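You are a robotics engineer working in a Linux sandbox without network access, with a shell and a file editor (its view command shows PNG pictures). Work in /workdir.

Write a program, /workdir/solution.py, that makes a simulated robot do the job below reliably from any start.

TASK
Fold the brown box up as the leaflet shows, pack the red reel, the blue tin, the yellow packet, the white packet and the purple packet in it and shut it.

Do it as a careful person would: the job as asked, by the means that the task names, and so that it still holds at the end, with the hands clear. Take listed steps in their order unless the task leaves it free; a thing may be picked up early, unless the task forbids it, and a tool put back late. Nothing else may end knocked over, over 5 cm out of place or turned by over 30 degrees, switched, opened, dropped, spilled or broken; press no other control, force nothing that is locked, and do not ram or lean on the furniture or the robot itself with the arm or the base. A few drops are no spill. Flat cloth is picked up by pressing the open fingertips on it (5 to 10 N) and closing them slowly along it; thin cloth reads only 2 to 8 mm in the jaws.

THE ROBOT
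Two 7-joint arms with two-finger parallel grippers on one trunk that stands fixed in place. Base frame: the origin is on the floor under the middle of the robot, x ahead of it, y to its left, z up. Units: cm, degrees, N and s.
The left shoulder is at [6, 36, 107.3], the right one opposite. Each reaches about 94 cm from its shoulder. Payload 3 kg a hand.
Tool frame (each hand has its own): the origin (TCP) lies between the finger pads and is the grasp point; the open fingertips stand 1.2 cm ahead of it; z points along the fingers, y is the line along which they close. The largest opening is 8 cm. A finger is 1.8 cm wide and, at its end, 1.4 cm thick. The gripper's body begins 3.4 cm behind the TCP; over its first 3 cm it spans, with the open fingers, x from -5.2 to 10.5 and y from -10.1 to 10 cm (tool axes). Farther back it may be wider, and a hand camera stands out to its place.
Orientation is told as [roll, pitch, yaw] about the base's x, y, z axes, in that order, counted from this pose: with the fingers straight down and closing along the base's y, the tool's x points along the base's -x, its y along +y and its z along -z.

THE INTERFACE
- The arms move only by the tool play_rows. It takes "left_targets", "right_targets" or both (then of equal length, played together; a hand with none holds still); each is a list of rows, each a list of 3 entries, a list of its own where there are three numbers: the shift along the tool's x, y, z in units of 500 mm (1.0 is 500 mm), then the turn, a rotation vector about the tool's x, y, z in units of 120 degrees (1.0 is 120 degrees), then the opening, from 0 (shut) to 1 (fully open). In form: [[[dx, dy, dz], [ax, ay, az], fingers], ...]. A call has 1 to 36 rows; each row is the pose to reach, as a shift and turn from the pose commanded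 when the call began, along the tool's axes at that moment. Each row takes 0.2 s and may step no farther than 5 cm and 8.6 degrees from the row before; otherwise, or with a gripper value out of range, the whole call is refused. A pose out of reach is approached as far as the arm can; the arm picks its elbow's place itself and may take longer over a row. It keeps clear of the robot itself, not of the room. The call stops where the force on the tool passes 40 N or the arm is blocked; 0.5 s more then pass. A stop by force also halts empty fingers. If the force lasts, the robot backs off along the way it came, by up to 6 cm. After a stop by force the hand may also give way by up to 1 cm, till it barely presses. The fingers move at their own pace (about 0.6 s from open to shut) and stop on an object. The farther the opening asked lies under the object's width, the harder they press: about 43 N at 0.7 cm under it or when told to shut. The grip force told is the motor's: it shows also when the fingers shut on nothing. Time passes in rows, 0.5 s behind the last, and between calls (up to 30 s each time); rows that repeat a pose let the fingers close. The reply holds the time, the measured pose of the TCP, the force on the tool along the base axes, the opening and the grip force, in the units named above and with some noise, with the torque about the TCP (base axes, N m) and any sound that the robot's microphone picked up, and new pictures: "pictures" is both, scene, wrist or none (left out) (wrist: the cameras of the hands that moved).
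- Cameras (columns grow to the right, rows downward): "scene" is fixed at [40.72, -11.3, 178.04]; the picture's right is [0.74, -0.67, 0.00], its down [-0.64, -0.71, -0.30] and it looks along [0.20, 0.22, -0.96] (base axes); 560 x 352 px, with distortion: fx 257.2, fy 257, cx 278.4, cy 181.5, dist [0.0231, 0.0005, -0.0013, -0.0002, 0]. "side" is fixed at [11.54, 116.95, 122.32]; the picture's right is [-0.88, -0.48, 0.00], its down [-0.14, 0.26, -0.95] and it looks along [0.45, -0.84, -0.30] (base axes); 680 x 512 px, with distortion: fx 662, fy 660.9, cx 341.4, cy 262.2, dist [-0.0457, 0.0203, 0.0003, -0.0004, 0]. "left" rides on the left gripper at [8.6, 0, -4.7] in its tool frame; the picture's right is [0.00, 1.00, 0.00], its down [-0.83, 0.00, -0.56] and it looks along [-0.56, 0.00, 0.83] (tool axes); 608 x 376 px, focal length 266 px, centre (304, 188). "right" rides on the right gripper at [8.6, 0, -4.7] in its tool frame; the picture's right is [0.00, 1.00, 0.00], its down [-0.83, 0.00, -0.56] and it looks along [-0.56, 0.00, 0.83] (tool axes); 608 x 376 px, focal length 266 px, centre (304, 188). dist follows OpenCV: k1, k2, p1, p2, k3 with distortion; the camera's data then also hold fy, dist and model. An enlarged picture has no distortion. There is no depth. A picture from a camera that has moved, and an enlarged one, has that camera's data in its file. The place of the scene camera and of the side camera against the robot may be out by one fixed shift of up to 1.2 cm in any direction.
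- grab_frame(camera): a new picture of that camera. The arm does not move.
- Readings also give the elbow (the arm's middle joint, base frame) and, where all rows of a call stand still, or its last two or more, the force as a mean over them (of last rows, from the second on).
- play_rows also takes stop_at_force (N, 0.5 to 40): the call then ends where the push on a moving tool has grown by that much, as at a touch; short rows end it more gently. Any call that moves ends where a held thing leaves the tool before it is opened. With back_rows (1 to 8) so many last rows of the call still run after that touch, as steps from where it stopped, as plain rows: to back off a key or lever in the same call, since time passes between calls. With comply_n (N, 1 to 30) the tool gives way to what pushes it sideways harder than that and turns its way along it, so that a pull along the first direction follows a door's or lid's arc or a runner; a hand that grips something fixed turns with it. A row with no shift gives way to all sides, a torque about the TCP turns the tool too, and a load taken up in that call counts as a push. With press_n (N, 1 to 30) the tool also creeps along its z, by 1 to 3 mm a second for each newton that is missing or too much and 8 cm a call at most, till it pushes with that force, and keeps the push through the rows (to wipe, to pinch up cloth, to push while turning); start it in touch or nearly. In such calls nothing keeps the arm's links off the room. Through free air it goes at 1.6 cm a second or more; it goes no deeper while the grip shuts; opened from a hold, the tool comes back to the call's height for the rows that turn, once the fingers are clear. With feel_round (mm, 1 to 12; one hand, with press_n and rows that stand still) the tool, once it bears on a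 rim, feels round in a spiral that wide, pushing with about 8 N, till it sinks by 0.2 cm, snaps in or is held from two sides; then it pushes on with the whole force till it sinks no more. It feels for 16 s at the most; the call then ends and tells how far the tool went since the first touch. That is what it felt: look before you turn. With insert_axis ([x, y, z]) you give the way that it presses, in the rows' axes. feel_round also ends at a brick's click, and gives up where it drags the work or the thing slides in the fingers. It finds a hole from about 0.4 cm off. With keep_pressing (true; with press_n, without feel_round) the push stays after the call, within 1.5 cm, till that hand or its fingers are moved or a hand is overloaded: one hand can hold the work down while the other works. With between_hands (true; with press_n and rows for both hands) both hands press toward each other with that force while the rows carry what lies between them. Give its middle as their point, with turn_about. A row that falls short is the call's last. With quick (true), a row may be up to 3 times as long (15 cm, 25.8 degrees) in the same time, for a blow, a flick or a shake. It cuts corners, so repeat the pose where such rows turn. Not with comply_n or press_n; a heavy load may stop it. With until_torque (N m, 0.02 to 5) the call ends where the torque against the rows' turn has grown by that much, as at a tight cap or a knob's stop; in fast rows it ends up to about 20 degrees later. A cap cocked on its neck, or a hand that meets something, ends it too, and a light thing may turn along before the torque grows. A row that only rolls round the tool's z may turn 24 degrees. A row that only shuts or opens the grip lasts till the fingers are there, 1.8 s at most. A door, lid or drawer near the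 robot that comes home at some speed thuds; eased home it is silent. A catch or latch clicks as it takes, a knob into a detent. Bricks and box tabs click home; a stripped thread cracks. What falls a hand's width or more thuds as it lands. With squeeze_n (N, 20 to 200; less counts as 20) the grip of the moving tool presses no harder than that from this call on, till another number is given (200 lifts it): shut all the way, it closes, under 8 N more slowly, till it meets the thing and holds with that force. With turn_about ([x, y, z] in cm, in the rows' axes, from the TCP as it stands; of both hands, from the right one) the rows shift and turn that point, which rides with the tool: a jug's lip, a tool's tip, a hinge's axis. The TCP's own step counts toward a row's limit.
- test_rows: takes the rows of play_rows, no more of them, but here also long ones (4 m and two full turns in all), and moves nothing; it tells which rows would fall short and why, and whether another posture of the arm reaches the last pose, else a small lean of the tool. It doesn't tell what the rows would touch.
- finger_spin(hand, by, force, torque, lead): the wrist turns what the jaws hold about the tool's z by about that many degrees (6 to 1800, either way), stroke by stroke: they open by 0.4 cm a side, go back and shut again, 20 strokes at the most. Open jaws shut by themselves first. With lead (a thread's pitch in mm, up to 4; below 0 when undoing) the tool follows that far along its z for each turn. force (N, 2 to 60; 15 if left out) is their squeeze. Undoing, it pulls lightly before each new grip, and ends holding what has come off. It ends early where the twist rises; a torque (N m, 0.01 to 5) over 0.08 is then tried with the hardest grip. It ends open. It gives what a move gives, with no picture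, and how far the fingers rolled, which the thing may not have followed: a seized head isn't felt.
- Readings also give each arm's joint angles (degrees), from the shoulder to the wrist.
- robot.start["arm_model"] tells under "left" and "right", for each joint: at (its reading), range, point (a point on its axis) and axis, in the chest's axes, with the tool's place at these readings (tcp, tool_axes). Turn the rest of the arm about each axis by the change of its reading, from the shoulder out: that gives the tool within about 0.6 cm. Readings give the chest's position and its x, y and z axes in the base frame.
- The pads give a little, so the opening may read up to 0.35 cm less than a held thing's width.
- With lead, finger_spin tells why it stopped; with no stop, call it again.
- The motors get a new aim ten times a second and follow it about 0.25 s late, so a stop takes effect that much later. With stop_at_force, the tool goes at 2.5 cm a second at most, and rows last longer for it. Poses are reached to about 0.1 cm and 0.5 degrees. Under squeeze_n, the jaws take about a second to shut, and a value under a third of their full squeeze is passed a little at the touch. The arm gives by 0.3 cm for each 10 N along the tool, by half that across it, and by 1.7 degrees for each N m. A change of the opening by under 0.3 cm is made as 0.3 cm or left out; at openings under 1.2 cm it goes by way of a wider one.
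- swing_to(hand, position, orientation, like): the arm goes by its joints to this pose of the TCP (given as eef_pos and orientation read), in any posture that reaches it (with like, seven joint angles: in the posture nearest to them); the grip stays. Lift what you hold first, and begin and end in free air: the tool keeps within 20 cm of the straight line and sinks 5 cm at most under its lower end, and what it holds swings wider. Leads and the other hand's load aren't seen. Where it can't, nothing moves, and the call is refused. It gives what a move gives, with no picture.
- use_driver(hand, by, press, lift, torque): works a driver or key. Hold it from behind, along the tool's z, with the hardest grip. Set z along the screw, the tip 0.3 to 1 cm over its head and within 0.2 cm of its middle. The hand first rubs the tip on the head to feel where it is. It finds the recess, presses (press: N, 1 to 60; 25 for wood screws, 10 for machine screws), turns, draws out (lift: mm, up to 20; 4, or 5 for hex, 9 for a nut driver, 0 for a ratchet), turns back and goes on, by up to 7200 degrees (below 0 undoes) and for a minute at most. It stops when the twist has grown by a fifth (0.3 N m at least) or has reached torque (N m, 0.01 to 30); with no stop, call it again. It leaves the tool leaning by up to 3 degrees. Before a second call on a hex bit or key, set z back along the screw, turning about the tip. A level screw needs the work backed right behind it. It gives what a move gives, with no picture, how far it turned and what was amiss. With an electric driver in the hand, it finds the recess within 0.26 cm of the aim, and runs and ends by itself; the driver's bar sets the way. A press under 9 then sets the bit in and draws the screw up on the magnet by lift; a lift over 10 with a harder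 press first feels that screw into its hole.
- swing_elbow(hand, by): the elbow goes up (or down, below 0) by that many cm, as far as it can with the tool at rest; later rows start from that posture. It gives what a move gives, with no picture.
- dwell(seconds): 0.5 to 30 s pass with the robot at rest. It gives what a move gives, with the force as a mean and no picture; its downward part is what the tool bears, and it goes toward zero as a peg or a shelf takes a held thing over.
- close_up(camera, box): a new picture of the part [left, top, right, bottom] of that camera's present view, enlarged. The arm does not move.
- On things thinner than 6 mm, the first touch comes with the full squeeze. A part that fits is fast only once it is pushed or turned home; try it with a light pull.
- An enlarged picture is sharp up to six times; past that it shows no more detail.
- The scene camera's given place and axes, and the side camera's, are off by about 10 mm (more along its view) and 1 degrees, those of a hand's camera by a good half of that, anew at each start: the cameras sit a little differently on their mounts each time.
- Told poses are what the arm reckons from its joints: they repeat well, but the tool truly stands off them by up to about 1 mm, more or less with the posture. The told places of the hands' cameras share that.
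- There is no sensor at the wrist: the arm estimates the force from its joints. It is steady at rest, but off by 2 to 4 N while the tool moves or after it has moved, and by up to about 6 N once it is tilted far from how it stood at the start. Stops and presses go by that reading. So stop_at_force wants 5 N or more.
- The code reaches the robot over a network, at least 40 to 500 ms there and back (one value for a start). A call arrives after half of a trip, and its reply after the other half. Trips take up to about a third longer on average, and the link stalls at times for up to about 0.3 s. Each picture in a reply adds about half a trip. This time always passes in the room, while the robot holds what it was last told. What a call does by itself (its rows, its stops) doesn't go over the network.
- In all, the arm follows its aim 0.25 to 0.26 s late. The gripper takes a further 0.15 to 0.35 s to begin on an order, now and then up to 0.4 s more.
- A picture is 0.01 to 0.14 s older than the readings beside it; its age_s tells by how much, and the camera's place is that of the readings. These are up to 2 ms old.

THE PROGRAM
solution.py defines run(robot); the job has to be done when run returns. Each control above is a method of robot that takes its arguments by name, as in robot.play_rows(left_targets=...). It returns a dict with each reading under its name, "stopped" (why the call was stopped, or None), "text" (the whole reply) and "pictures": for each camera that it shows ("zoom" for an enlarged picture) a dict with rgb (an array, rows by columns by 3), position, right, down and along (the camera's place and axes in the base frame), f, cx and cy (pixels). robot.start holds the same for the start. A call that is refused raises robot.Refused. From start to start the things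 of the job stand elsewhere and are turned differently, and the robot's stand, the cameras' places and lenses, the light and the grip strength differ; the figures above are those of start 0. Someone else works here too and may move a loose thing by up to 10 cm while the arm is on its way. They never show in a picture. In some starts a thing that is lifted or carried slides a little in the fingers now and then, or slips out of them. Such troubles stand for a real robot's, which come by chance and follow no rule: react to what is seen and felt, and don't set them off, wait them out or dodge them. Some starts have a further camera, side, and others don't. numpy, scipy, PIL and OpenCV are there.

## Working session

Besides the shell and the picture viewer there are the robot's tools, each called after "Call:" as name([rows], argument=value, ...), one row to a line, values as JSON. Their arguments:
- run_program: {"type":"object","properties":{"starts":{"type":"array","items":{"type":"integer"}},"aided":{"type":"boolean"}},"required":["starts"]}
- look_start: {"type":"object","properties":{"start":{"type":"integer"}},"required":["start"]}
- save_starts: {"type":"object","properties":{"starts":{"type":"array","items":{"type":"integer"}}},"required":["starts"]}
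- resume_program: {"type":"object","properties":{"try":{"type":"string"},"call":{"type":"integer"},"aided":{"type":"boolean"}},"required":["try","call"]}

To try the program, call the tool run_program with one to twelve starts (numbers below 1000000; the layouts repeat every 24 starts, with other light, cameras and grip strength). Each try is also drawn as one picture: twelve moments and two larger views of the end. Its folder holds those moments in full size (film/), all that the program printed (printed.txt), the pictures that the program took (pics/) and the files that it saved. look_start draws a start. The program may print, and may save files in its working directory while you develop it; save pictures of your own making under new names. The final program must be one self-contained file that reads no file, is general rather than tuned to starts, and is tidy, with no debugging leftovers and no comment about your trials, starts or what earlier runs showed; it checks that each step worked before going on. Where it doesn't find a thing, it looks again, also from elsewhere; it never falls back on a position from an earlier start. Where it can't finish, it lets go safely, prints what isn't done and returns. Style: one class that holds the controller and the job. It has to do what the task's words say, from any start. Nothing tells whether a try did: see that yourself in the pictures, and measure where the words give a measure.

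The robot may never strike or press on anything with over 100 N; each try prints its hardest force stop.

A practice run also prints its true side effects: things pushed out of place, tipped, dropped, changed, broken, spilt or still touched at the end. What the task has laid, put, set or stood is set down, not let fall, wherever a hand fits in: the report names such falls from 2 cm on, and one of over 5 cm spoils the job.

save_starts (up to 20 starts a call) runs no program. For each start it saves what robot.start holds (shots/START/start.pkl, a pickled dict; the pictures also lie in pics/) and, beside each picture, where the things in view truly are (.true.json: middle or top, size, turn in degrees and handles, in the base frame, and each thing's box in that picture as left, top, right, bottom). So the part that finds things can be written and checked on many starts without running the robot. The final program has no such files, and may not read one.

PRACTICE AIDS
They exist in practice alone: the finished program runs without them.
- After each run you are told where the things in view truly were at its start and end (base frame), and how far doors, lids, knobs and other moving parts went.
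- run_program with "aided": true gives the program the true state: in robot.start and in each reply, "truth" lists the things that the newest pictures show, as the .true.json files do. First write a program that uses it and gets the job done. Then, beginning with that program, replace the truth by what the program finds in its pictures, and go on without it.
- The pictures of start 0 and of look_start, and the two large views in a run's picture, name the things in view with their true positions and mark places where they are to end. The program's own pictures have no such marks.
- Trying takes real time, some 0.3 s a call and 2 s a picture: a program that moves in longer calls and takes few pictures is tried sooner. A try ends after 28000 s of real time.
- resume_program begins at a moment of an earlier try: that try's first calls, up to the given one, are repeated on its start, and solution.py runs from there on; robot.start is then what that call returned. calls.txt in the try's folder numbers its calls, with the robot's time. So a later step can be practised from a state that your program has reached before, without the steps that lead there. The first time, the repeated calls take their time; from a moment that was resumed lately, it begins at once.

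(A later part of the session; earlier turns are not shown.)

```bash
cd /workdir && cat dev/src/50_fold.py
```

```text
    # ---------------------------------------------------------------- folding

    def pin(self, point, axes, opening, depth):
        """The pose in which the fingertips press on card at a point; below 0 they hover."""
        return self.pose(vec(*point[:2], THICK - depth + 0.9 * abs(axes[2, 0])), axes, opening)

    def ramp(self, hinge, out, opening, radius, angle, gap=None, roll=0):
        """The pose in which slanted fingers bear a panel from below, at that angle.

        Behind a panel on the far side the hand starts more upright, to stay within reach.
        """
        lean = np.interp(angle, (40, 125), (10, 35)) if out[0] < 0 else 35
        camera = -X if out[0] else out
        edge = -0.9 * (camera @ out)
        if angle > 145:
            edge, radius = -edge, radius - 1.8 + min(1, (angle - 145) / 12)
        if gap is None:
            gap = 0.8 * np.tan(np.radians(np.clip(90 - lean - angle, 0, 55)))
        point = hinge + radius * raised(out, angle) + (THICK / 2 + gap) * raised(out, angle - 90)
        return self.pose(point, aim(camera, lean, out) @ turn(X, roll), opening, (edge, 0, 1.2))

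    def bend_far(self, name):
        """Starts the crease of a far panel: it is pinned down while the blank is tipped up."""
        half, width, y, roll = (10.15, 5.3, 1, 0) if "side" in name else (9.7, 4.5, 22, -18)
        pin = partial(self.pin, (-half - 1.7, y + 4), aim(-X, 10), 3)
        ramp = partial(self.ramp, vec(-half, y - 1, THICK / 2), X, 0, roll=roll)
        radius = 2 * half + width - 0.8
        ready = ramp(radius + 2.5, 0, 1.4)
        self.travel(left=self.above(ready, 4), right=pin(-0.7))
        self.go("right", pin(1.3), step=PRESSING, hold=1)
        self.go("left", ready, ramp(radius, 0, 1.4), *(ramp(radius, a) for a in sweep(0, 40)),
                step=1.5)
        with suppress(RuntimeError):
            self.go("left", *(ramp(radius, a) for a in sweep(40, 60)), step=1.5, hold=1)
        self.wait(4)
        self.go("left", *(ramp(radius, a) for a in sweep(56, 25)), step=1.8)
        self.move({"left": [*(ramp(radius, a) for a in (20, 15, 10, 5, 0)), ramp(radius, 0, 1.6)],
                   "right": [pin(1.3)] * 2 + [pin(0.9), pin(0.6), pin(0.4)]}, step=1.2)
        self.go("right", pin(-2), step=0.4)
        self.move({"left": [ready, self.above(ready)], "right": [self.above(pin(0))]})
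        self.angles[name] = 25
        self.look()
        self.lay_out(name)

    def crease(self, name, hinge, width, top, opening, pin):
        """Bends a panel to `top` and holds it there, as card springs about halfway back.

        One hand pins the blank down. The other comes from below, beyond the table's edge,
        or from behind where the panel already stands up a little.
        """
        out = PANELS[name][2]
        push, hold = ("left", "right") if out[0] > 0 else ("right", "left")
        if out[0] < 0 and self.angles.get(name, 0) < 30:
            self.bend_far(name)
        ramp, radius = partial(self.ramp, vec(*hinge, THICK / 2), out, opening), width - 0.8
        start = max(self.angles.get(name, 0) - 10, 28 if out[0] < 0 else 0)
        under = ramp(radius, start, None if start else 1.4)
        ready = (under[0] + (1.5 if start else 2.5) * self.box_axes() @ out, *under[1:])
        self.travel(**{push: self.above(ready, 4), hold: pin(-0.7)})
        self.go(hold, pin(0.95), step=PRESSING, hold=1)
        self.go(push, ready, under, *(ramp(radius, a) for a in sweep(start, top - 24)), step=0.7)
        self.go(push, *(ramp(radius, a) for a in sweep(top - 24, top)), step=0.3, hold=1)
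        if top > 160:
            self.go(push, (2 * self.goal[push][0] - self.measured(push)[0], None, None), hold=2)
        self.wait(5)
        loose = top / 2 - 5
        self.go(push, *(ramp(radius, a) for a in sweep(top, loose)), step=1.2)
        clear = ramp(radius + 2.5, loose)
        self.move({push: [clear, self.above(clear)], hold: [pin(-0.7), self.above(pin(0))]})

    def fold_side(self, name):
        out = PANELS[name][2]
        self.crease(name, (10.15 * out[0], -5 * min(out[0], 0)), 5.3, 156, 3,
                    partial(self.pin, (-1.85 - 2.65 * out[0], 1), aim(-out, 8), 8))

    def fold_wing(self, name):
        out = PANELS[name][2]
        self.crease(name, (9.7 * out[0], 23.8), 4.5, 162, 4,
                    partial(self.pin, (-0.5 - 1.5 * out[0], 22), aim(-out, 12), 4))

    def fold_flap(self, name):
        self.crease(name, (self.overhang(33) + 3, 30.25), 4.55, 135, 0,
                    partial(self.pin, (0.5, 21.6), aim(level(224), 12), 2))

    def fold_ear(self, name):
        """Swings an ear inward with one finger, then pinches it against its side wall."""
        parent, _, along, _ = PANELS[name]
        out, wall = PANELS[parent][2], self.angles[parent]
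        push, hold, top = ("left", "right", 144) if "front" in name else ("right", "left", 160)
        up, inward = raised(out, wall), raised(out, wall + 90)
        hinge = 10.15 * out + 8.31 * along + THICK / 2 * Z
        side = np.sign(aim(along)[:, 1] @ inward)

        def behind(angle, opening=None, height=3.5, gap=0):
            lean = np.interp(angle, (0, 75), (14, 25))
            axes = turn(np.cross(Z, out), 90 - wall) @ aim(along, lean)
            point = (hinge + height * up + 3.4 * (cos(angle) * along + sin(angle) * inward)
                     + (THICK / 2 + gap) * (sin(angle) * along - cos(angle) * inward))
            opening = opening or np.interp(angle, (0, 60), (1.5, 4.5))
            face = opening / 2 + FINGER * np.clip((100 - angle) / 20, 0, 1)
            return self.pose(point, axes, opening, (-0.9, side * face, 1.2))

        def pinched(angle):
            return behind(angle, 3.4 * sin(angle) + THICK / 2 * (1 + abs(cos(angle))))

        pin = partial(self.pin, -7 * along, aim(X * HANDS[hold], -8), 8)
        ready = behind(-18, gap=1.8)
        self.travel(**{push: self.above(ready, 9), hold: pin(-0.5)})
        self.go(hold, pin(0.7), step=PRESSING, hold=1)
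        self.go(push, ready, step=0.8)
        self.go(push, *map(behind, (0, 15, 30, 45, 60, 75, 90, 102)), step=0.9)
        for angle in range(112, top, 16):
            self.go(push, pinched(angle), step=0.4, hold=1)
        self.go(push, pinched(top), step=0.3, hold=3)
        self.wait(4.5)
        self.go(push, pinched(top - 20), pinched(112), step=0.4, hold=1)
        self.go(push, behind(102), behind(85), behind(65), behind(65, height=7), step=1.2)
        self.move({push: [self.above(self.goal[push])], hold: [pin(-0.7), self.above(pin(0))]})

    def roll_front(self, _):
        """Raises the front wall and rolls the inner wall over the ears.

        The other hand holds a side wall upright, whose end stops the front wall.
        """
        hinge, side = vec(3.2, -8.65, THICK / 2), np.sign(aim(X)[:, 1] @ Y)

        def behind(wall, bend, lean=25, opening=5.5, radius=4.5, gap=0):
            along, under = raised(-Y, wall + bend), raised(-Y, wall + bend - 90)
            closing = raised(Y, lean)
            point = (hinge + 5.31 * raised(-Y, wall) + radius * along + (THICK / 2 + gap) * under
                     + 0.67 * raised(-Y, wall + min(bend / 2, 48))
                     - FINGER * (closing if closing @ under < 0 else along))
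            if opening is None:
                opening = point[1] + 8.8
            return self.pose(point, aim(X, lean, -Y), opening, (0, side * opening / 2, 1.2))

        def clamp(height, opening, x=-10.15):
            return self.pose((x, 6.3, height), aim(Y), opening)

        def catch(y):
            return self.pose((3.2, y, 4), aim(X, 25, -Y), 8, (0, -side * 4, 1.2))

        if self.clicked:
            return
        ramp = partial(self.ramp, vec(self.overhang(-20) + 3.5, *hinge[1:]), -Y, 0)
        hooked, started = "inner" in self.angles, self.angles.get("front", 0) > 20
        self.travel(left=self.above(catch(-13.5)) if hooked else self.above(ramp(13, 0, 1.3), 5),
                    right=clamp(7, 4, -10.8))
        self.go("right", clamp(1.3, 4, -10.8), step=1.2)
        self.go("right", clamp(1.3, 0), step=0.2, hold=6, squeeze_n=200)
        self.go("right", clamp(0.6, 0), step=0.2)
        if hooked:
            self.go("left", catch(-13.5), catch(-8.9), step=0.7)
        else:
            if not started:
                self.go("left", ramp(13, 0, 1.3), ramp(10, 0, 1.3),
                        *(ramp(10, a) for a in sweep(0, 75)), step=1, hold=3)
                self.go("left", *(ramp(10, a) for a in sweep(75, 40)), ramp(14, 25), step=1.5)
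            self.travel(left=behind(20, 0, opening=0, radius=8, gap=0.6))
            self.go("left", *(behind(a, 0, opening=0, gap=np.interp(a, (20, 60), (0.6, 0)))
                              for a in (20, 25, 35, 45, 55, 65, 75)), behind(85, 0), step=1)
            self.go("left", *(behind(90, bend) for bend in range(0, 81, 10)), step=0.7)
        self.go("left", behind(90, 90), step=0.5, hold=3)
        self.go("left", behind(89, 100, 18), behind(88, 110, 9), behind(88, 120, 0),
                step=0.5, hold=1)
        self.angles.update(front=50, rim=37, inner=66)
        self.go("left", *(behind(90, bend, 0, None) for bend in (130, 140)), step=0.5, hold=1)
        self.go("left", *(behind(90, bend, 0, None) for bend in (148, 155)), step=0.5, hold=1)
        self.latch_front()
        self.grip("right", 3)
        self.lift("left", "right", step=1.2)

    def latch_front(self):
        """Squares the rim with the palm, then pinches and presses till the tabs click home."""
        def astride(y, height, opening, hold=3, step=0.15, **options):
            with suppress(RuntimeError):
                self.go("left", self.pose((3.2, y, height), aim(X), opening), step=step, hold=hold,
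                        **options)

        astride(-7.8, 1.6, 2.1)
        astride(-7.7, 1.7, 2.8, hold=5)
        astride(-7.7, 0.2, 2.8, step=0.1)
        astride(-7.5, -0.1, 2.8)
        self.wait(3)
        astride(-7.5, 1.6, 2.8)
        for _ in range(7):
            astride(-8.33, 1.4, 0, 8, squeeze_n=20)
            astride(-8.33, 0.3, 0)
            with suppress(RuntimeError):
                self.grip("left", 3)
            astride(-8.3, 1.6, 3)
            astride(-8.25, -0.1, 3)
            astride(-8.3, 1.6, 3)
            if self.clicked:
                return
        raise RuntimeError("the tabs don't click into their slots")

    def raise_back(self, _):
        """Lifts the lid by its flap till the back wall stands upright."""
        hinge = vec(self.overhang(33) + 3.1, 8.65, THICK / 2)

        def behind(angle, radius, lean=62, depth=0):
            axes = aim(Y, lean)
            point = hinge + radius * raised(Y, angle) + THICK / 2 * raised(Y, angle - 90)
            return self.pose(point + depth * axes[:, 2], axes, 0, TOE)

        ready = behind(0, 28.8, 35, 1.5)
        self.travel(left=self.pose((0, -8.32, 7), aim(X), 3), right=self.above(ready, 4))
        self.go("left", self.pose((0, -8.32, 1.6), aim(X)), step=0.8)
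        self.go("left", self.pose((0, -8.3, 0.3), aim(X)), step=0.15, hold=1)
        self.grip("left", 0)
        self.go("right", ready, behind(0, 26.5, 35, 1.5), behind(2, 26, 37, 1.5),
                behind(5, 26, 47, 1.7), behind(8, 26, 57, 1.8), behind(12, 26, 62, 2),
                step=0.8, hold=1)
        self.go("right", *(behind(a, 24.3) for a in sweep(12, 102)), step=1.3, hold=1)
        self.wait(5)
        self.go("right", *(behind(a, 24.3) for a in sweep(102, 40)), behind(30, 31, 35), step=1.5)
        self.grip("left", 4)
        self.lift("left")

    def shut(self, _):
        """Lowers the lid with one hand; the other backs the front wall and tucks the flap in."""
        def on_lid(wall, lid, radius, gap=0):
            hinge = vec(0, 8.65, THICK / 2) + 5.3 * raised(Y, wall)
            point = (hinge + radius * raised(Y, wall + lid)
                     + (THICK / 2 + gap) * raised(Y, wall + lid - 90))
            return self.pose(point, aim(Y, np.clip(176 - wall - lid, 0, 42)), 6, TOE)

        def in_front(y, height, at=TOE):
            return self.pose((0, y, height), aim(-Y, 35), 5, at)

        def beneath(y, height):
            return self.pose((0, y, height), aim(Y, 42), 6, TOE)

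        self.travel(left=in_front(-10.5, 5), right=beneath(31, 5.5))
        self.go("left", in_front(-8.8, 5), step=0.4)
        if self.angles["lid"] > 45:
            self.go("right", beneath(15, 7), step=1.5)
            self.go("right", *(on_lid(wall, 62, 3) for wall in range(50, 91, 10)), step=0.5, hold=1)
        else:
            self.go("right", beneath(22, 5.5), beneath(18.5, 7.7), beneath(14, 9.5),
                    beneath(10, 10.2), step=1.2)
            self.go("right", on_lid(90, 5, 4.5), on_lid(90, 25, 4.1), on_lid(90, 42, 4.5),
                    on_lid(90, 55, 5.3), step=0.5)
        self.go("right", on_lid(90, 68, 6), step=0.4, hold=1)
        self.go("left", in_front(-13, 5.5), in_front(-13, 15), in_front(-8.8, 15), step=1.5)
        self.go("left", in_front(-9.8, 10.2), in_front(-8.8, 9.2), in_front(-6.8, 9.2), step=0.5,
                hold=1)
        self.move({"left": [in_front(-7, 7.1)], "right": [on_lid(90, 79, 6.2)]}, step=0.3, hold=2)
        self.go("left", in_front(-11, 9), step=0.6)
        self.go("right", on_lid(90, 84, 6.3), on_lid(90, 90, 6.6), on_lid(90, 90, 7, -0.4),
                step=0.3, hold=2)
        self.go("left", in_front(-6.7, 9, HEEL), in_front(-6.7, 5.0, HEEL), step=0.4, hold=2)
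        self.wait(6)
        self.lift("left", "right", height=14, step=1)
```

Call:
run_program(starts=[112,113,114,115], aided=true)

```text
start 112: the program ran to its end; ended at 1296 s after 481 calls; force stops 1, the hardest at 40 N; side effects: none; picture: runs/082_start112/film.png
truly, at the start (base frame, cm): brown box middle [61.7, -1.4, 74.1], turned -164.0 degrees; red reel middle [83.6, 20.0, 74.9], turned 142.0 degrees; brown box inside top [61.7, -1.6, 74.3], turned -164.0 degrees; blue tin middle [71.3, 31.4, 74.9], turned 9.0 degrees; yellow packet middle [60.1, 27.9, 74.9], turned -92.0 degrees; white packet middle [65.0, -42.5, 74.8], turned 35.0 degrees; purple packet middle [50.3, -33.6, 74.9], turned -146.0 degrees; brown box right lid wing middle [56.4, -26.2, 74.1], turned to 0.0 degrees (shut 90.0, open 0.0); brown box right back ear middle [52.4, -15.7, 74.1], turned to 0.0 degrees (shut 90.0, open 0.0); brown box back wall middle [64.7, -12.3, 74.1], turned to -0.0 degrees (shut 90.0, open 0.0); brown box lid middle [67.6, -22.7, 74.1], turned to 0.0 degrees (shut 90.0, open 0.0); brown box right side middle [49.3, -4.9, 74.1], turned to 0.0 degrees (shut 90.0, open 0.0); brown box lid flap middle [70.4, -32.7, 74.1], turned to 0.0 degrees (shut 90.0, open 0.0); brown box left lid wing middle [79.1, -19.9, 74.1], turned to 0.0 degrees (shut 90.0, open 0.0); brown box left back ear middle [77.0, -8.8, 74.1], turned to 0.0 degrees (shut 90.0, open 0.0); brown box inner wall middle [57.0, 15.2, 74.1], turned to -0.0 degrees (shut 90.0, open 0.0)
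truly, at the end (base frame, cm): brown box middle [57.9, 2.5, 74.1], turned 180.0 degrees; red reel middle [62.2, -1.9, 75.2], turned 104.0 degrees; brown box inside top [57.9, 2.4, 74.3], turned 180.0 degrees; blue tin middle [53.4, -1.9, 75.2], turned -34.0 degrees; yellow packet middle [52.4, 5.4, 75.2], turned -89.0 degrees; white packet middle [56.9, 4.3, 75.1], turned 91.0 degrees; purple packet middle [63.5, 5.5, 75.2], turned -90.0 degrees; brown box wall top middle [57.9, 10.9, 79.5], turned to 87.2 degrees (shut 90.0, open 0.0); brown box lid flap middle [57.9, 10.1, 77.4], turned to 87.9 degrees (shut 90.0, open 0.0); brown box front wall middle [58.0, 11.2, 76.8], turned to 89.5 degrees (shut 90.0, open 0.0); brown box inner wall middle [57.9, 10.5, 76.9], turned to 92.0 degrees (shut 90.0, open 0.0); brown box left front ear middle [65.2, 10.8, 76.8], turned to 89.6 degrees (shut 90.0, open 0.0); brown box right front ear middle [50.8, 10.9, 76.8], turned to 89.6 degrees (shut 90.0, open 0.0); brown box lid middle [57.9, 1.8, 79.5], turned to 91.8 degrees (shut 90.0, open 0.0); brown box left lid wing middle [67.4, 2.1, 77.5], turned to 95.5 degrees (shut 90.0, open 0.0); brown box left side middle [68.0, 2.5, 76.8], turned to 89.7 degrees (shut 90.0, open 0.0)
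truly, parts that move: brown box right lid wing turns from 90 (shut) to 0 (open) degrees: 0 at the start, 0 to 161.1 on the way, 95.1 at the end; brown box right back ear turns from 90 (shut) to 0 (open) degrees: 0 at the start, -23.2 to 164.8 on the way, 89.9 at the end; brown box back wall turns from 90 (shut) to 0 (open) degrees: -0 at the start, -0 to 90.6 on the way, 87.9 at the end; brown box lid turns from 90 (shut) to 0 (open) degrees: 0 at the start, -1.7 to 91.8 on the way, 91.8 at the end; brown box right side turns from 90 (shut) to 0 (open) degrees: 0 at the start, 0 to 144.6 on the way, 90.4 at the end; brown box lid flap turns from 90 (shut) to 0 (open) degrees: 0 at the start, 0 to 134.8 on the way, 87.9 at the end; brown box left lid wing turns from 90 (shut) to 0 (open) degrees: 0 at the start, 0 to 161.7 on the way, 95.5 at the end; brown box left back ear turns from 90 (shut) to 0 (open) degrees: 0 at the start, -25.3 to 161.3 on the way, 92.5 at the end
The box is folded, packed and shut.

start 113: the program ran to its end; ended at 1218 s after 466 calls; force stops 0; side effects: none; picture: runs/082_start113/film.png
truly, at the start (base frame, cm): brown box middle [61.7, -2.9, 74.1], turned -163.0 degrees; red reel middle [67.1, 24.8, 74.9], turned -155.0 degrees; brown box inside top [61.7, -3.1, 74.3], turned -163.0 degrees; blue tin middle [72.0, 38.7, 74.9], turned 89.0 degrees; yellow packet middle [77.6, 23.9, 74.9], turned -87.0 degrees; white packet middle [52.0, -45.5, 74.8], turned -110.0 degrees; purple packet middle [61.3, -59.7, 74.9], turned 172.0 degrees; brown box inner wall middle [56.7, 13.6, 74.1], turned to -0.0 degrees (shut 90.0, open 0.0); brown box right back ear middle [52.7, -17.4, 74.1], turned to 0.0 degrees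 (shut 90.0, open 0.0); brown box wall top middle [57.5, 10.8, 74.1], turned to -0.0 degrees (shut 90.0, open 0.0); brown box right lid wing middle [56.9, -27.8, 74.1], turned to 0.0 degrees (shut 90.0, open 0.0); brown box front wall middle [58.4, 8.0, 74.1], turned to -0.0 degrees (shut 90.0, open 0.0); brown box left front ear middle [70.7, 11.6, 74.1], turned to -0.0 degrees (shut 90.0, open 0.0); brown box right side middle [49.4, -6.6, 74.1], turned to 0.0 degrees (shut 90.0, open 0.0); brown box right front ear middle [46.2, 4.2, 74.1], turned to -0.0 degrees (shut 90.0, open 0.0); brown box back wall middle [65.0, -13.7, 74.1], turned to -0.0 degrees (shut 90.0, open 0.0)
truly, at the end (base frame, cm): brown box middle [57.5, 2.9, 74.1], turned -180.0 degrees; red reel middle [61.8, -1.7, 75.2], turned 165.0 degrees; brown box inside top [57.6, 2.7, 74.3], turned -180.0 degrees; blue tin middle [53.2, -1.6, 75.2], turned 49.0 degrees; yellow packet middle [52.1, 5.9, 75.2], turned -89.0 degrees; white packet middle [56.6, 4.7, 75.1], turned 91.0 degrees; purple packet middle [62.8, 6.3, 75.2], turned -89.0 degrees; brown box wall top middle [57.5, 11.2, 79.5], turned to 88.7 degrees (shut 90.0, open 0.0); brown box lid flap middle [57.5, 10.4, 77.3], turned to 87.7 degrees (shut 90.0, open 0.0); brown box front wall middle [57.5, 11.6, 76.8], turned to 89.5 degrees (shut 90.0, open 0.0); brown box inner wall middle [57.5, 10.8, 76.9], turned to 90.5 degrees (shut 90.0, open 0.0); brown box left front ear middle [64.7, 11.3, 76.8], turned to 89.6 degrees (shut 90.0, open 0.0); brown box right front ear middle [50.3, 11.2, 76.8], turned to 89.6 degrees (shut 90.0, open 0.0); brown box lid middle [57.6, 2.2, 79.5], turned to 92.0 degrees (shut 90.0, open 0.0);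 brown box left lid wing middle [67.0, 2.6, 77.5], turned to 95.7 degrees (shut 90.0, open 0.0); brown box left side middle [67.7, 2.9, 76.8], turned to 90.2 degrees (shut 90.0, open 0.0)
truly, parts that move: brown box inner wall turns from 90 (shut) to 0 (open) degrees: -0 at the start, -0 to 108.5 on the way, 90.5 at the end; brown box right back ear turns from 90 (shut) to 0 (open) degrees: 0 at the start, -24.8 to 161.5 on the way, 90.5 at the end; brown box wall top turns from 90 (shut) to 0 (open) degrees: -0 at the start, -0 to 98 on the way, 88.7 at the end; brown box right lid wing turns from 90 (shut) to 0 (open) degrees: 0 at the start, 0 to 160.6 on the way, 94.6 at the end; brown box front wall turns from 90 (shut) to 0 (open) degrees: -0 at the start, -0.4 to 90.7 on the way, 89.5 at the end; brown box left front ear turns from 90 (shut) to 0 (open) degrees: -0 at the start, -25 to 145.6 on the way, 89.6 at the end; brown box right side turns from 90 (shut) to 0 (open) degrees: 0 at the start, 0 to 145.2 on the way, 90.8 at the end; brown box right front ear turns from 90 (shut) to 0 (open) degrees: -0 at the start, -24.9 to 144.7 on the way, 89.6 at the end
The box is folded, packed and shut.

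start 114: the program ran to its end; ended at 1246 s after 497 calls; force stops 0; side effects: none; picture: runs/082_start114/film.png
truly, at the start (base frame, cm): brown box middle [62.7, -2.3, 74.1], turned 174.0 degrees; red reel middle [55.1, 31.9, 74.9], turned 101.0 degrees; brown box inside top [62.7, -2.5, 74.3], turned 174.0 degrees; blue tin middle [82.2, 17.5, 74.9], turned 138.0 degrees; yellow packet middle [85.5, 4.7, 74.9], turned -98.0 degrees; white packet middle [63.6, -46.1, 74.8], turned -78.0 degrees; purple packet middle [74.8, -43.0, 74.9], turned 38.0 degrees; brown box right lid wing middle [48.7, -23.5, 74.1], turned to 0.0 degrees (shut 90.0, open 0.0); brown box lid middle [60.4, -24.3, 74.1], turned to 0.0 degrees (shut 90.0, open 0.0); brown box lid flap middle [59.3, -34.6, 74.1], turned to 0.0 degrees (shut 90.0, open 0.0); brown box right front ear middle [51.1, 10.2, 74.1], turned to -0.0 degrees (shut 90.0, open 0.0); brown box inner wall middle [64.5, 14.8, 74.1], turned to -0.0 degrees (shut 90.0, open 0.0); brown box wall top middle [64.2, 11.9, 74.1], turned to -0.0 degrees (shut 90.0, open 0.0); brown box front wall middle [63.8, 9.0, 74.1], turned to -0.0 degrees (shut 90.0, open 0.0); brown box right back ear middle [48.8, -12.2, 74.1], turned to 0.0 degrees (shut 90.0, open 0.0); brown box back wall middle [61.5, -13.6, 74.1], turned to -0.0 degrees (shut 90.0, open 0.0)
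truly, at the end (base frame, cm): brown box middle [57.8, 2.7, 74.1], turned 179.0 degrees; red reel middle [62.1, -2.1, 75.2], turned 59.0 degrees; brown box inside top [57.8, 2.5, 74.3], turned 179.0 degrees; blue tin middle [53.3, -2.3, 75.2], turned 94.0 degrees; yellow packet middle [52.2, 5.5, 75.2], turned -90.0 degrees; white packet middle [56.7, 4.5, 75.1], turned 89.0 degrees; purple packet middle [63.3, 5.6, 75.2], turned 89.0 degrees; brown box wall top middle [57.9, 11.0, 79.5], turned to 86.9 degrees (shut 90.0, open 0.0); brown box lid flap middle [57.9, 10.2, 77.3], turned to 87.7 degrees (shut 90.0, open 0.0); brown box front wall middle [57.9, 11.3, 76.8], turned to 89.5 degrees (shut 90.0, open 0.0); brown box inner wall middle [57.9, 10.6, 76.9], turned to 92.4 degrees (shut 90.0, open 0.0); brown box left front ear middle [65.1, 10.9, 76.8], turned to 89.6 degrees (shut 90.0, open 0.0); brown box right front ear middle [50.8, 11.1, 76.8], turned to 89.6 degrees (shut 90.0, open 0.0); brown box lid middle [57.8, 2.0, 79.5], turned to 92.0 degrees (shut 90.0, open 0.0); brown box left lid wing middle [67.2, 2.1, 77.4], turned to 95.9 degrees (shut 90.0, open 0.0); brown box left side middle [67.9, 2.5, 76.8], turned to 90.3 degrees (shut 90.0, open 0.0)
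truly, parts that move: brown box right lid wing turns from 90 (shut) to 0 (open) degrees: 0 at the start, 0 to 161.2 on the way, 94.7 at the end; brown box lid turns from 90 (shut) to 0 (open) degrees: 0 at the start, -1.7 to 92 on the way, 92 at the end; brown box lid flap turns from 90 (shut) to 0 (open) degrees: 0 at the start, 0 to 134.6 on the way, 87.7 at the end; brown box right front ear turns from 90 (shut) to 0 (open) degrees: -0 at the start, -24.6 to 145.8 on the way, 89.6 at the end; brown box inner wall turns from 90 (shut) to 0 (open) degrees: -0 at the start, -0 to 109.1 on the way, 92.4 at the end; brown box wall top turns from 90 (shut) to 0 (open) degrees: -0 at the start, -0 to 98.5 on the way, 86.9 at the end; brown box front wall turns from 90 (shut) to 0 (open) degrees: -0 at the start, -0 to 90.9 on the way, 89.5 at the end; brown box right back ear turns from 90 (shut) to 0 (open) degrees: 0 at the start, -24.6 to 161.8 on the way, 89.5 at the end
The box is folded, packed and shut.

start 115: the program ran to its end; ended at 1292 s after 509 calls; force stops 2, the hardest at 46 N; side effects: none; picture: runs/082_start115/film.png
truly, at the start (base frame, cm): brown box middle [68.7, 11.1, 74.1], turned -173.0 degrees; red reel middle [78.9, 48.0, 74.9], turned -12.0 degrees; brown box inside top [68.7, 11.0, 74.3], turned -173.0 degrees; blue tin middle [56.1, 37.2, 74.9], turned 103.0 degrees; yellow packet middle [76.1, 37.1, 74.9], turned -162.0 degrees; white packet middle [64.5, -31.8, 74.8], turned 27.0 degrees; purple packet middle [76.2, -37.1, 74.9], turned 115.0 degrees; brown box right front ear middle [54.7, 20.8, 74.1], turned to -0.0 degrees (shut 90.0, open 0.0); brown box right lid wing middle [59.6, -12.5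, 74.1], turned to 0.0 degrees (shut 90.0, open 0.0); brown box inner wall middle [66.7, 28.3, 74.1], turned to -0.0 degrees (shut 90.0, open 0.0); brown box wall top middle [67.1, 25.3, 74.1], turned to -0.0 degrees (shut 90.0, open 0.0); brown box front wall middle [67.4, 22.4, 74.1], turned to -0.0 degrees (shut 90.0, open 0.0); brown box right back ear middle [57.3, -1.5, 74.1], turned to 0.0 degrees (shut 90.0, open 0.0); brown box right side middle [56.0, 9.7, 74.1], turned to 0.0 degrees (shut 90.0, open 0.0); brown box lid middle [71.2, -10.9, 74.1], turned to 0.0 degrees (shut 90.0, open 0.0); brown box lid flap middle [72.4, -21.1, 74.1], turned to 0.0 degrees (shut 90.0, open 0.0)
truly, at the end (base frame, cm): brown box middle [57.8, 2.6, 74.1], turned 180.0 degrees; red reel middle [61.9, -2.1, 75.2], turned -23.0 degrees; brown box inside top [57.8, 2.5, 74.3], turned 180.0 degrees; blue tin middle [53.2, -2.2, 75.2], turned 61.0 degrees; yellow packet middle [52.2, 5.5, 75.2], turned 89.0 degrees; white packet middle [56.6, 4.3, 75.1], turned 89.0 degrees; purple packet middle [63.2, 5.6, 75.2], turned 92.0 degrees; brown box wall top middle [57.8, 11.0, 79.5], turned to 87.9 degrees (shut 90.0, open 0.0); brown box lid flap middle [57.8, 10.2, 77.4], turned to 87.9 degrees (shut 90.0, open 0.0); brown box front wall middle [57.8, 11.3, 76.8], turned to 89.5 degrees (shut 90.0, open 0.0); brown box inner wall middle [57.8, 10.6, 76.9], turned to 91.3 degrees (shut 90.0, open 0.0); brown box left front ear middle [65.0, 11.0, 76.8], turned to 89.6 degrees (shut 90.0, open 0.0); brown box right front ear middle [50.6, 11.0, 76.8], turned to 89.6 degrees (shut 90.0, open 0.0); brown box lid middle [57.8, 1.9, 79.5], turned to 91.7 degrees (shut 90.0, open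 0.0); brown box left lid wing middle [67.2, 2.3, 77.5], turned to 97.2 degrees (shut 90.0, open 0.0); brown box left side middle [67.9, 2.6, 76.8], turned to 90.1 degrees (shut 90.0, open 0.0)
truly, parts that move: brown box right front ear turns from 90 (shut) to 0 (open) degrees: -0 at the start, -25.5 to 145.5 on the way, 89.6 at the end; brown box right lid wing turns from 90 (shut) to 0 (open) degrees: 0 at the start, 0 to 161.1 on the way, 95 at the end; brown box inner wall turns from 90 (shut) to 0 (open) degrees: -0 at the start, -0 to 108.7 on the way, 91.3 at the end; brown box wall top turns from 90 (shut) to 0 (open) degrees: -0 at the start, -0 to 97.6 on the way, 87.9 at the end; brown box front wall turns from 90 (shut) to 0 (open) degrees: -0 at the start, -14.3 to 90.5 on the way, 89.5 at the end; brown box right back ear turns from 90 (shut) to 0 (open) degrees: 0 at the start, -25.4 to 162.4 on the way, 90.9 at the end; brown box right side turns from 90 (shut) to 0 (open) degrees: 0 at the start, 0 to 145.4 on the way, 90.6 at the end; brown box lid turns from 90 (shut) to 0 (open) degrees: 0 at the start, -1.9 to 91.7 on the way, 91.7 at the end
The box is folded, packed and shut.
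```

```bash
cd /workdir; cat dev/src/40_layout.py dev/src/90_job.py
```

```text
    # ---------------------------------------------------------------- looking about

    def park(self, *hands):
        """Takes hands out to the sides, from where their cameras overlook the table."""
        height, paths = self.reading["chest position"][2] - 5, {}
        for hand in hands:
            side = HANDS[hand]
            paths[hand] = [(np.maximum(self.goal[hand][0], (-np.inf, -np.inf, height)), None, None),
                           (vec(48, 58 * side, height), aim(vec(-1, -0.6 * side, 0)), 8)]
        short = self.move(paths, step=4, partly=True)
        for hand in hands:
            if short:
                self.swing(hand, paths[hand][-1])
            self.spread_elbow(hand)

    def survey(self):
        """Finds the blank, the table and the things, and calibrates the cameras on the blank."""
        self.park(*HANDS)
        pictures = self.snap("scene", *HANDS)
        if not self.spot_blank(pictures[0]):
            self.go("left", (vec(60, 5, self.goal["left"][0][2] + 25), aim(-X, -30), 8))
            if not self.spot_blank(self.snap("left")[0]):
                raise RuntimeError("the blank is nowhere to be seen")
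            self.park("left")
        self.feel_table()
        middle = np.clip(self.to_base(MIDDLE), (55, -10, 0), (68, 8, np.inf))
        for dx, dy, height, camera, lean in ((0, 21, 26, 90, 0), (2, 22, 22, 60, -8),
                                             (-6, 19, 20, 135, 16), (-10, 22, 24, 180, -18)):
            with suppress(RuntimeError):
                self.move({hand: [(middle + (dx, side * dy, height),
                                   aim(level(side * camera), lean), 8)]
                           for hand, side in HANDS.items()}, step=4)
            pictures += self.snap(*HANDS)
        if self.fit_box(pictures, PANELS, (30, 20, 10, 5, 3, 3), calibrate=True) < 300:
            raise RuntimeError("the blank's outline can't be made out")
        self.edge = self.find_edge(pictures[3:7])
        self.map_table(pictures)
        self.find_items(ITEMS, pictures)
        for name in ITEMS:
            if name not in self.items:
                self.search_item(name)

    def feel_table(self):
        """Touches the blank's floor, which gives the table's height exactly."""
        hand = "left" if self.box[1] > 0 else "right"
        axes = aim(HANDS[hand] * Y) @ turn(Z, self.box[2])
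        self.travel(**{hand: self.pose(5 * Z, axes, 0)})
        if not self.go(hand, self.pose(-5 * Z, axes), step=0.4, stop_at_force=8):
            raise RuntimeError("the table can't be felt")
        self.table = self.measured(hand)[0][2] - TIP[2] - THICK
        self.lift(hand)

    def search_item(self, name):
        """Looks for a thing from one place after another."""
        for x, y, camera in ((0, 0, 0), (25, 35, 180), (8, 42, 90), (22, 26, 90)):
            if y:
                self.travel(**{hand: (vec(min(self.edge + x, 72), side * y, self.table + 24),
                                      aim(level(side * camera)), 8)
                               for hand, side in HANDS.items()})
            else:
                self.park(*HANDS)
            self.find_items([name], self.snap("scene", *HANDS))
            if name in self.items:
                return
        raise RuntimeError(f"the {name} is nowhere to be seen")

    def look(self):
        """Takes the hands to either end of the box, and finds the box again in their pictures.

        While the box may lie on its floor or on its lid, the floor's tilt is sought too.
        """
        guess, known = self.box, (self.box, self.angles)
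        stances = [self.angles]
        if "floor" in self.angles:
            stances = [{**self.angles, "floor": 0}]
            stances += [{**self.angles, "floor": tilt, "back": tilt} for tilt in range(28, 55, 2)]
        for _ in range(2):
            middle = self.to_base(MIDDLE, guess)
            self.travel(**{hand: (middle + (2, 23 * side, 22), aim(side * Y), 8)
                           for hand, side in HANDS.items()})
            pictures, fits = self.snap("scene", *HANDS), []
            for rough in (guess, self.search_box(pictures, guess)):
                for self.angles in stances:
                    self.box = rough
                    fits.append((self.fit_box(pictures, self.trusted()), self.box, self.angles))
            support, self.box, self.angles = max(fits, key=lambda fit: fit[0])
            if support > 60:
                return pictures
            self.box, self.angles = known
            self.park(*HANDS)
            guess = self.search_box(self.snap("scene", *HANDS), self.box)
        raise RuntimeError("the box can't be made out")

    def trusted(self):
        """The panels that lie flat or are locked in place."""
        names, sure = [], (0, 90, self.angles.get("floor", 0))
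        for name, (parent, *_) in PANELS.items():
            if self.angles.get(name, 0) in sure and (parent is None or parent in names):
                names.append(name)
        return names

    # ---------------------------------------------------------------- dragging the blank

    def route(self):
        """The box's way to its working place, where it overhangs the edge, as legs of places."""
        twist = wrap(120 - self.box[2]) + 60
        count = max(1, int(np.ceil(abs(twist) / 45)))
        stops = [vec(*self.to_base(MIDDLE)[:2], self.box[2])]
        stops += [vec(self.edge + (INSET if leg == count else 8), LATERAL - MIDDLE[1],
                      self.box[2] + twist * leg / count) for leg in range(1, count + 1)]
        return [[place - turn(Z, place[2]) @ MIDDLE
                 for place in np.linspace(start, start + 1.05 * (end - start), 9)]
                for start, end in zip(stops, stops[1:])]

    def drag(self, places):
        """Presses on the card with both hands and draws it through the places."""
        spots = [(x, y, THICK) for x in range(-6, 5, 2) for y in range(17, 28, 2)]
        spots += [(x, 0 if self.angles.get("front") else -17, THICK) for x in (-4, 0, 4)]
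        if not self.angles:
            spots += [(x, y, THICK) for x in range(-13, 14, 2) for y in range(-12, 13, 2)]
        spots = np.array(spots, float)
        tracks = np.array([self.to_base(spots, place) for place in places])
        middle = np.mean([self.to_base(MIDDLE, place) for place in places], axis=0)
        chosen = {}
        for hand, side in HANDS.items():
            reach = np.linalg.norm((tracks - self.shoulder(hand))[..., :2], axis=2).max(axis=0)
            offset = tracks.mean(axis=0) - middle
            merit = -abs(side * offset[:, 1] - 16) - 0.5 * abs(offset[:, 0] - 1)
            usable = (tracks[..., 0].min(axis=0) > self.edge + 3) & (reach < 77)
            chosen[hand] = spots[np.argmax(merit - 100 * ~usable)]
        apart = (chosen["left"] - chosen["right"]) * (1, 1, 0)

        def pressing(hand, depth):
            return self.pose(chosen[hand] - depth * Z, aim(HANDS[hand] * apart, 8), 0, HEEL)

        self.travel(**{hand: pressing(hand, -1) for hand in HANDS})
        self.move({hand: [pressing(hand, 0.45)] for hand in HANDS}, step=PRESSING, hold=1)
        paths = {hand: [] for hand in HANDS}
        for self.box in places:
            for hand in HANDS:
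                paths[hand].append(pressing(hand, 0.45))
        self.move(paths, step=0.9, hold=1)
        self.lift(*HANDS)

    def rock(self, tilt):
        """Takes the box by its front wall, and draws it to its working place at that tilt."""
        def astride(angle, height=2.4, opening=None):
            hinge, swing = vec(0, 8.65, 0), turn(-X, angle)
            return self.pose(hinge + swing @ ((0, -8.3, height) - hinge), swing @ aim(X), opening)

        start, place, way = self.angles.get("floor", 0), self.box, []
        self.park("left")
        self.travel(right=astride(start, 8, 4))
        self.go("right", astride(start), step=0.8, hold=1)
        self.go("right", (None, None, 0), hold=7, squeeze_n=20)
        change = (self.edge + INSET - place[0], LATERAL - place[1], wrap(180 - place[2]))
        for share in np.linspace(0, 1, 8):
            self.box = place + share * np.array(change)
            way.append(astride(start + share * (tilt - start)))
        self.go("right", *way, step=1, hold=1)
        self.grip("right", 4)
        self.go("right", astride(tilt, 8), step=1.2)

    def lay_out(self, panel="floor"):
        """Brings the box to its working place. For the lid's own panels it lies on the lid."""
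        on_lid = PANELS[panel][0] == "lid"
        for _ in range(10):
            askew = max(abs(self.overhang(y) - INSET) for y in (-10, 33))
            if (askew < 1.2 and cos(self.box[2]) < -0.9 and abs(self.box[1] - LATERAL) < 2
                    and bool(self.angles.get("floor")) == on_lid):
                return
            route = self.route()
            swept = self.shadow([place for leg in route for place in leg], self.grid(cell=1), 5)
            for name in self.by_nearness():
                if self.under(name, swept):
                    self.stow(name, swept | self.work_area())
            if self.angles.get("front") == 90:
                self.rock(self.angles["back"] if on_lid else 0)
            else:
                self.drag(route[0])
            self.look()
        raise RuntimeError("the box can't be drawn to the table's edge")

    # ---------------------------------------------------------------- sliding the things

    def hand_for(self, name):
        return "left" if self.items[name][1] > -3 or self.inside(name) else "right"

    def by_nearness(self):
        """The things, those that are farthest from the middle of the table first."""
        return sorted(self.items, key=lambda name: -abs(self.items[name][1]))

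    def under(self, name, area):
        """Whether a thing's middle lies in an area, given on a grid of 1 cm."""
        row, column = np.round(self.items[name][:2] - self.grid()[0, 0]).astype(int)
        return area[row, column]

    def work_area(self):
        """Where a thing's middle may not lie while the hands work on the box."""
        x, y = np.moveaxis(self.grid(cell=1) - (self.edge + INSET, LATERAL), 2, 0)
        return (((-41 < y) & (y < 25) & (x < 21)) | ((-48 < y) & (y < 35) & (x < 8))
                | ((-27 < y) & (y < 8)))

    def clearances(self, name):
        """For each point of the table, how far a thing there would be from all that matters."""
        grid, step = self.grid(cell=1), int(1 / CELL)
        others = np.zeros(grid.shape[:2], bool)
        for other in set(self.items) - {name}:
            others |= self.covers(other, self.items[other], grid)
        free = {"rim": self.ground[::step, ::step], "leaflet": ~self.leaflet[::step, ::step],
                "box": ~self.shadow([self.box], grid), "others": ~others,
                "walls": ~self.shadow([self.box], grid, height=4)}
        gaps = {key: ndimage.distance_transform_edt(mask) for key, mask in free.items()}
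        gaps["shoulder"] = np.linalg.norm(grid - self.shoulder(self.hand_for(name))[:2], axis=2)
        return gaps

    def handy(self, name, spare=0):
        """Where on the table a thing can be gripped from above."""
        gaps = self.clearances(name)
        return ((gaps["shoulder"] < 77 - spare) & (gaps["leaflet"] > 10 + spare)
                & (gaps["walls"] > 9 + spare) & (gaps["box"] > 2 + spare)
                & (gaps["others"] > 5 + spare) & (gaps["rim"] > 2 + 2 * spare))

    def way_out(self, name, taken):
        """The shortest way past all else to a handy place outside the taken area."""
        gaps = self.clearances(name)
        cost = 1 + sum(np.maximum(5.5 - gaps[key], 0) ** 2 for key in ("rim", "box", "others"))
        cost += np.maximum(8 - gaps["leaflet"], 0) + np.maximum(gaps["shoulder"] - 82, 0)
        distance = np.where(self.handy(name, 2.5) & ~ndimage.binary_dilation(taken, iterations=2),
                            0, np.inf)
        plus = ndimage.generate_binary_structure(2, 1)
        for _ in range(80):
            straight = ndimage.minimum_filter(distance, footprint=plus) + cost
            slanted = ndimage.minimum_filter(distance, 3) + 1.4 * cost
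            distance = np.minimum.reduce([distance, straight, slanted])
        origin = self.grid()[0, 0]
        cells = [np.round(self.items[name][:2] - origin).astype(int)]
        if np.isinf(distance[tuple(cells[0])]):
            raise RuntimeError(f"there is no room for the {name}")
        while distance[tuple(cells[-1])] > 0:
            row, column = cells[-1]
            near = distance[row - 1:row + 2, column - 1:column + 2]
            cells.append(cells[-1] + np.unravel_index(near.argmin(), near.shape) - 1)
        way = ndimage.uniform_filter1d(np.array(cells, float), 3, axis=0, mode="nearest")
        return self.items[name][:2] + way - way[0]

    def home_in(self, name, hand, pose):
        """Hovers over a thing till it lies where the hand's camera last saw it."""
        for _ in range(5):
            expected = self.items[name].copy()
            self.travel(10, **{hand: self.above(pose(expected), 10)})
            if not self.refine_item(name, self.snap(hand), 12):
                return False
            if np.linalg.norm((self.items[name] - expected)[:2]) < 1.5:
                return True
        return False

    def slide(self, name, hand, plan):
        """Presses a fingertip on a thing and draws it along the planned way, if it is there."""
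        def on_top(place, depth=0.25):
            inward = self.shoulder(hand)[:2] - place[:2]
            reach = np.linalg.norm(inward)
            point = vec(*(place[:2] + inward / reach * np.clip(reach - 85, 0, 1.2)), top - depth)
            axes = aim(-X, lean, vec(*inward, 0))
            return point - axes @ HEEL, axes, 0

        farthest = np.linalg.norm(plan() - self.shoulder(hand)[:2], axis=1).max()
        top, lean = self.table + ITEMS[name][3], np.clip(2.6 * (farthest - 74), 6, 31)
        if not self.home_in(name, hand, on_top):
            expected = self.items[name]
            self.search_item(name)
            if np.linalg.norm((self.items[name] - expected)[:2]) > 2:
                return
            self.park(*HANDS)
            self.travel(10, **{hand: self.above(on_top(self.items[name]), 10)})
        way = plan()
        self.go(hand, self.above(on_top(way[0]), 10))
        if self.go(hand, on_top(way[0], -1), step=0.5, stop_at_force=8):
            top += self.goal[hand][0][2] - on_top(way[0], 0.2)[0][2]
        self.go(hand, on_top(way[0]), step=0.3, hold=1)
        self.go(hand, *map(on_top, way), step=0.3, hold=1, stop_at_force=20)
        self.lift(hand, height=10)
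        self.items[name][:2] = way[-1]
        if not self.refine_item(name, self.snap(hand), 12):
            self.search_item(name)

    def stow(self, name, taken):
        """Slides a thing out of the taken area, to where it can be picked up."""
        for _ in range(4):
            if self.under(name, self.handy(name) & ~taken):
                return
            hand = self.hand_for(name)
            self.park(*(set(HANDS) - {hand}))
            self.slide(name, hand, partial(self.way_out, name, taken))
        raise RuntimeError(f"the {name} can't be slid out of the way")

    # ---------------------------------------------------------------- the job

    def withdraw(self):
        """Sets down what is carried, lets go and takes both hands up."""
        for hand in HANDS:
            position, width = self.goal[hand][0], self.reading[f"{hand}_width"]
            with suppress(RuntimeError):
                if self.carrying == hand:
                    self.go(hand, (vec(*position[:2], self.table + 2), None, None), step=0.5,
                            stop_at_force=6)
            with suppress(RuntimeError):
                self.grip(hand, min(width + (1 if self.unfinished in ITEMS else 3), 8))
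                self.lift(hand, step=1.5)
                self.take_stand(hand)
        self.carrying = None

    def fold(self, name, action, rest):
        """Folds a panel, and checks that it comes to rest at the angle that it should."""
        if self.unfinished == name:
            self.angles[name] = self.measure(name, self.look(), rest[name])
        self.unfinished = name
        if name != "lid":
            self.lay_out(name)
        action(name)
        before = dict(self.angles)
        self.angles.update(rest)
        pictures = self.look()
        if (self.measure(name, pictures, rest[name] + 16) < rest[name] - 11
                or name == "lid" and self.measure("flap", pictures, 106) < 45):
            self.angles = before
            raise RuntimeError(f"the {name} doesn't stay folded")
        self.unfinished = None

    def clear_table(self):
        self.lay_out()
        for name in self.by_nearness():
            self.stow(name, self.work_area())
        self.look()

    def stand_up(self):
        self.look()
        self.lay_out()
        del self.angles["floor"]

    def push_on(self, _):
        """Pushes the box wholly onto the table, and presses its lid home once more."""
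        def beside(x):
            return self.pose((x, 0, 2.5), aim(X), 8, TOE)

        def on_lid(height):
            return self.pose((0, -6.7, height), aim(-Y, 20), 8, HEEL)

        if self.overhang(0) < 9:
            self.travel(left=beside(12))
            self.go("left", beside(3), step=0.5, hold=1)
            self.go("left", beside(5))
            self.lift("left")
            self.box[0] += 7.3
            self.look()
        self.travel(left=on_lid(9))
        self.go("left", on_lid(5.7), step=PRESSING, hold=2)
        self.wait(4)
        self.lift("left", step=0.5)

    def steps(self):
        tray = dict.fromkeys([n for n in PANELS if n.endswith(("side", "front ear"))]
                             + ["front", "rim", "inner"], 90)
        closed = dict.fromkeys(("back", "lid", "flap"), 90)
        folds = [(name, self.fold_side, {name: 88}) for name in ("far side", "near side")]
        folds += [(name, self.fold_ear, {name: 84 if "front" in name else 98})
                  for name in ("far front ear", "near front ear", "far back ear", "near back ear")]
        folds += [("front", self.roll_front, tray),
                  ("back", self.raise_back, {"back": 42, "lid": 0, "floor": 0})]
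        folds += [(name, self.fold_wing, {name: 97}) for name in ("far wing", "near wing")]
        folds += [("flap", self.fold_flap, {"flap": 79})]
        return ([("find the blank and the things", self.survey),
                 ("lay the blank out", self.clear_table)]
                + [(f"fold the {fold[0]}", partial(self.fold, *fold)) for fold in folds]
                + [("stand the box on its floor", self.stand_up)]
                + [(f"pack the {name}", partial(self.pack, name)) for name in SLOTS]
                + [("check the packing", self.check_packing)]
                + [(words, partial(self.fold, "lid", action, closed))
                   for words, action in (("shut the box", self.shut),
                                         ("push the box onto the table", self.push_on))])

    def attempt(self, step, times=6):
        """Does a step, and after a mishap lets go and does it again."""
        for left in reversed(range(times)):
            try:
                return step()
            except (RuntimeError, self.robot.Refused):
                self.withdraw()
                with suppress(RuntimeError, self.robot.Refused):
                    self.park(*HANDS)
                if not left:
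                    raise

    def work(self):
        steps = self.steps()
        for index, (_, step) in enumerate(steps):
            try:
                self.attempt(step)
            except (RuntimeError, self.robot.Refused) as trouble:
                undone = ", ".join(name for name, _ in steps[index:])
                print(f"Stopped, as {trouble}. Not done: {undone}.")
                return
        print("The box is folded, packed and shut.")


def run(robot):
    BoxPacker(robot).work()
```

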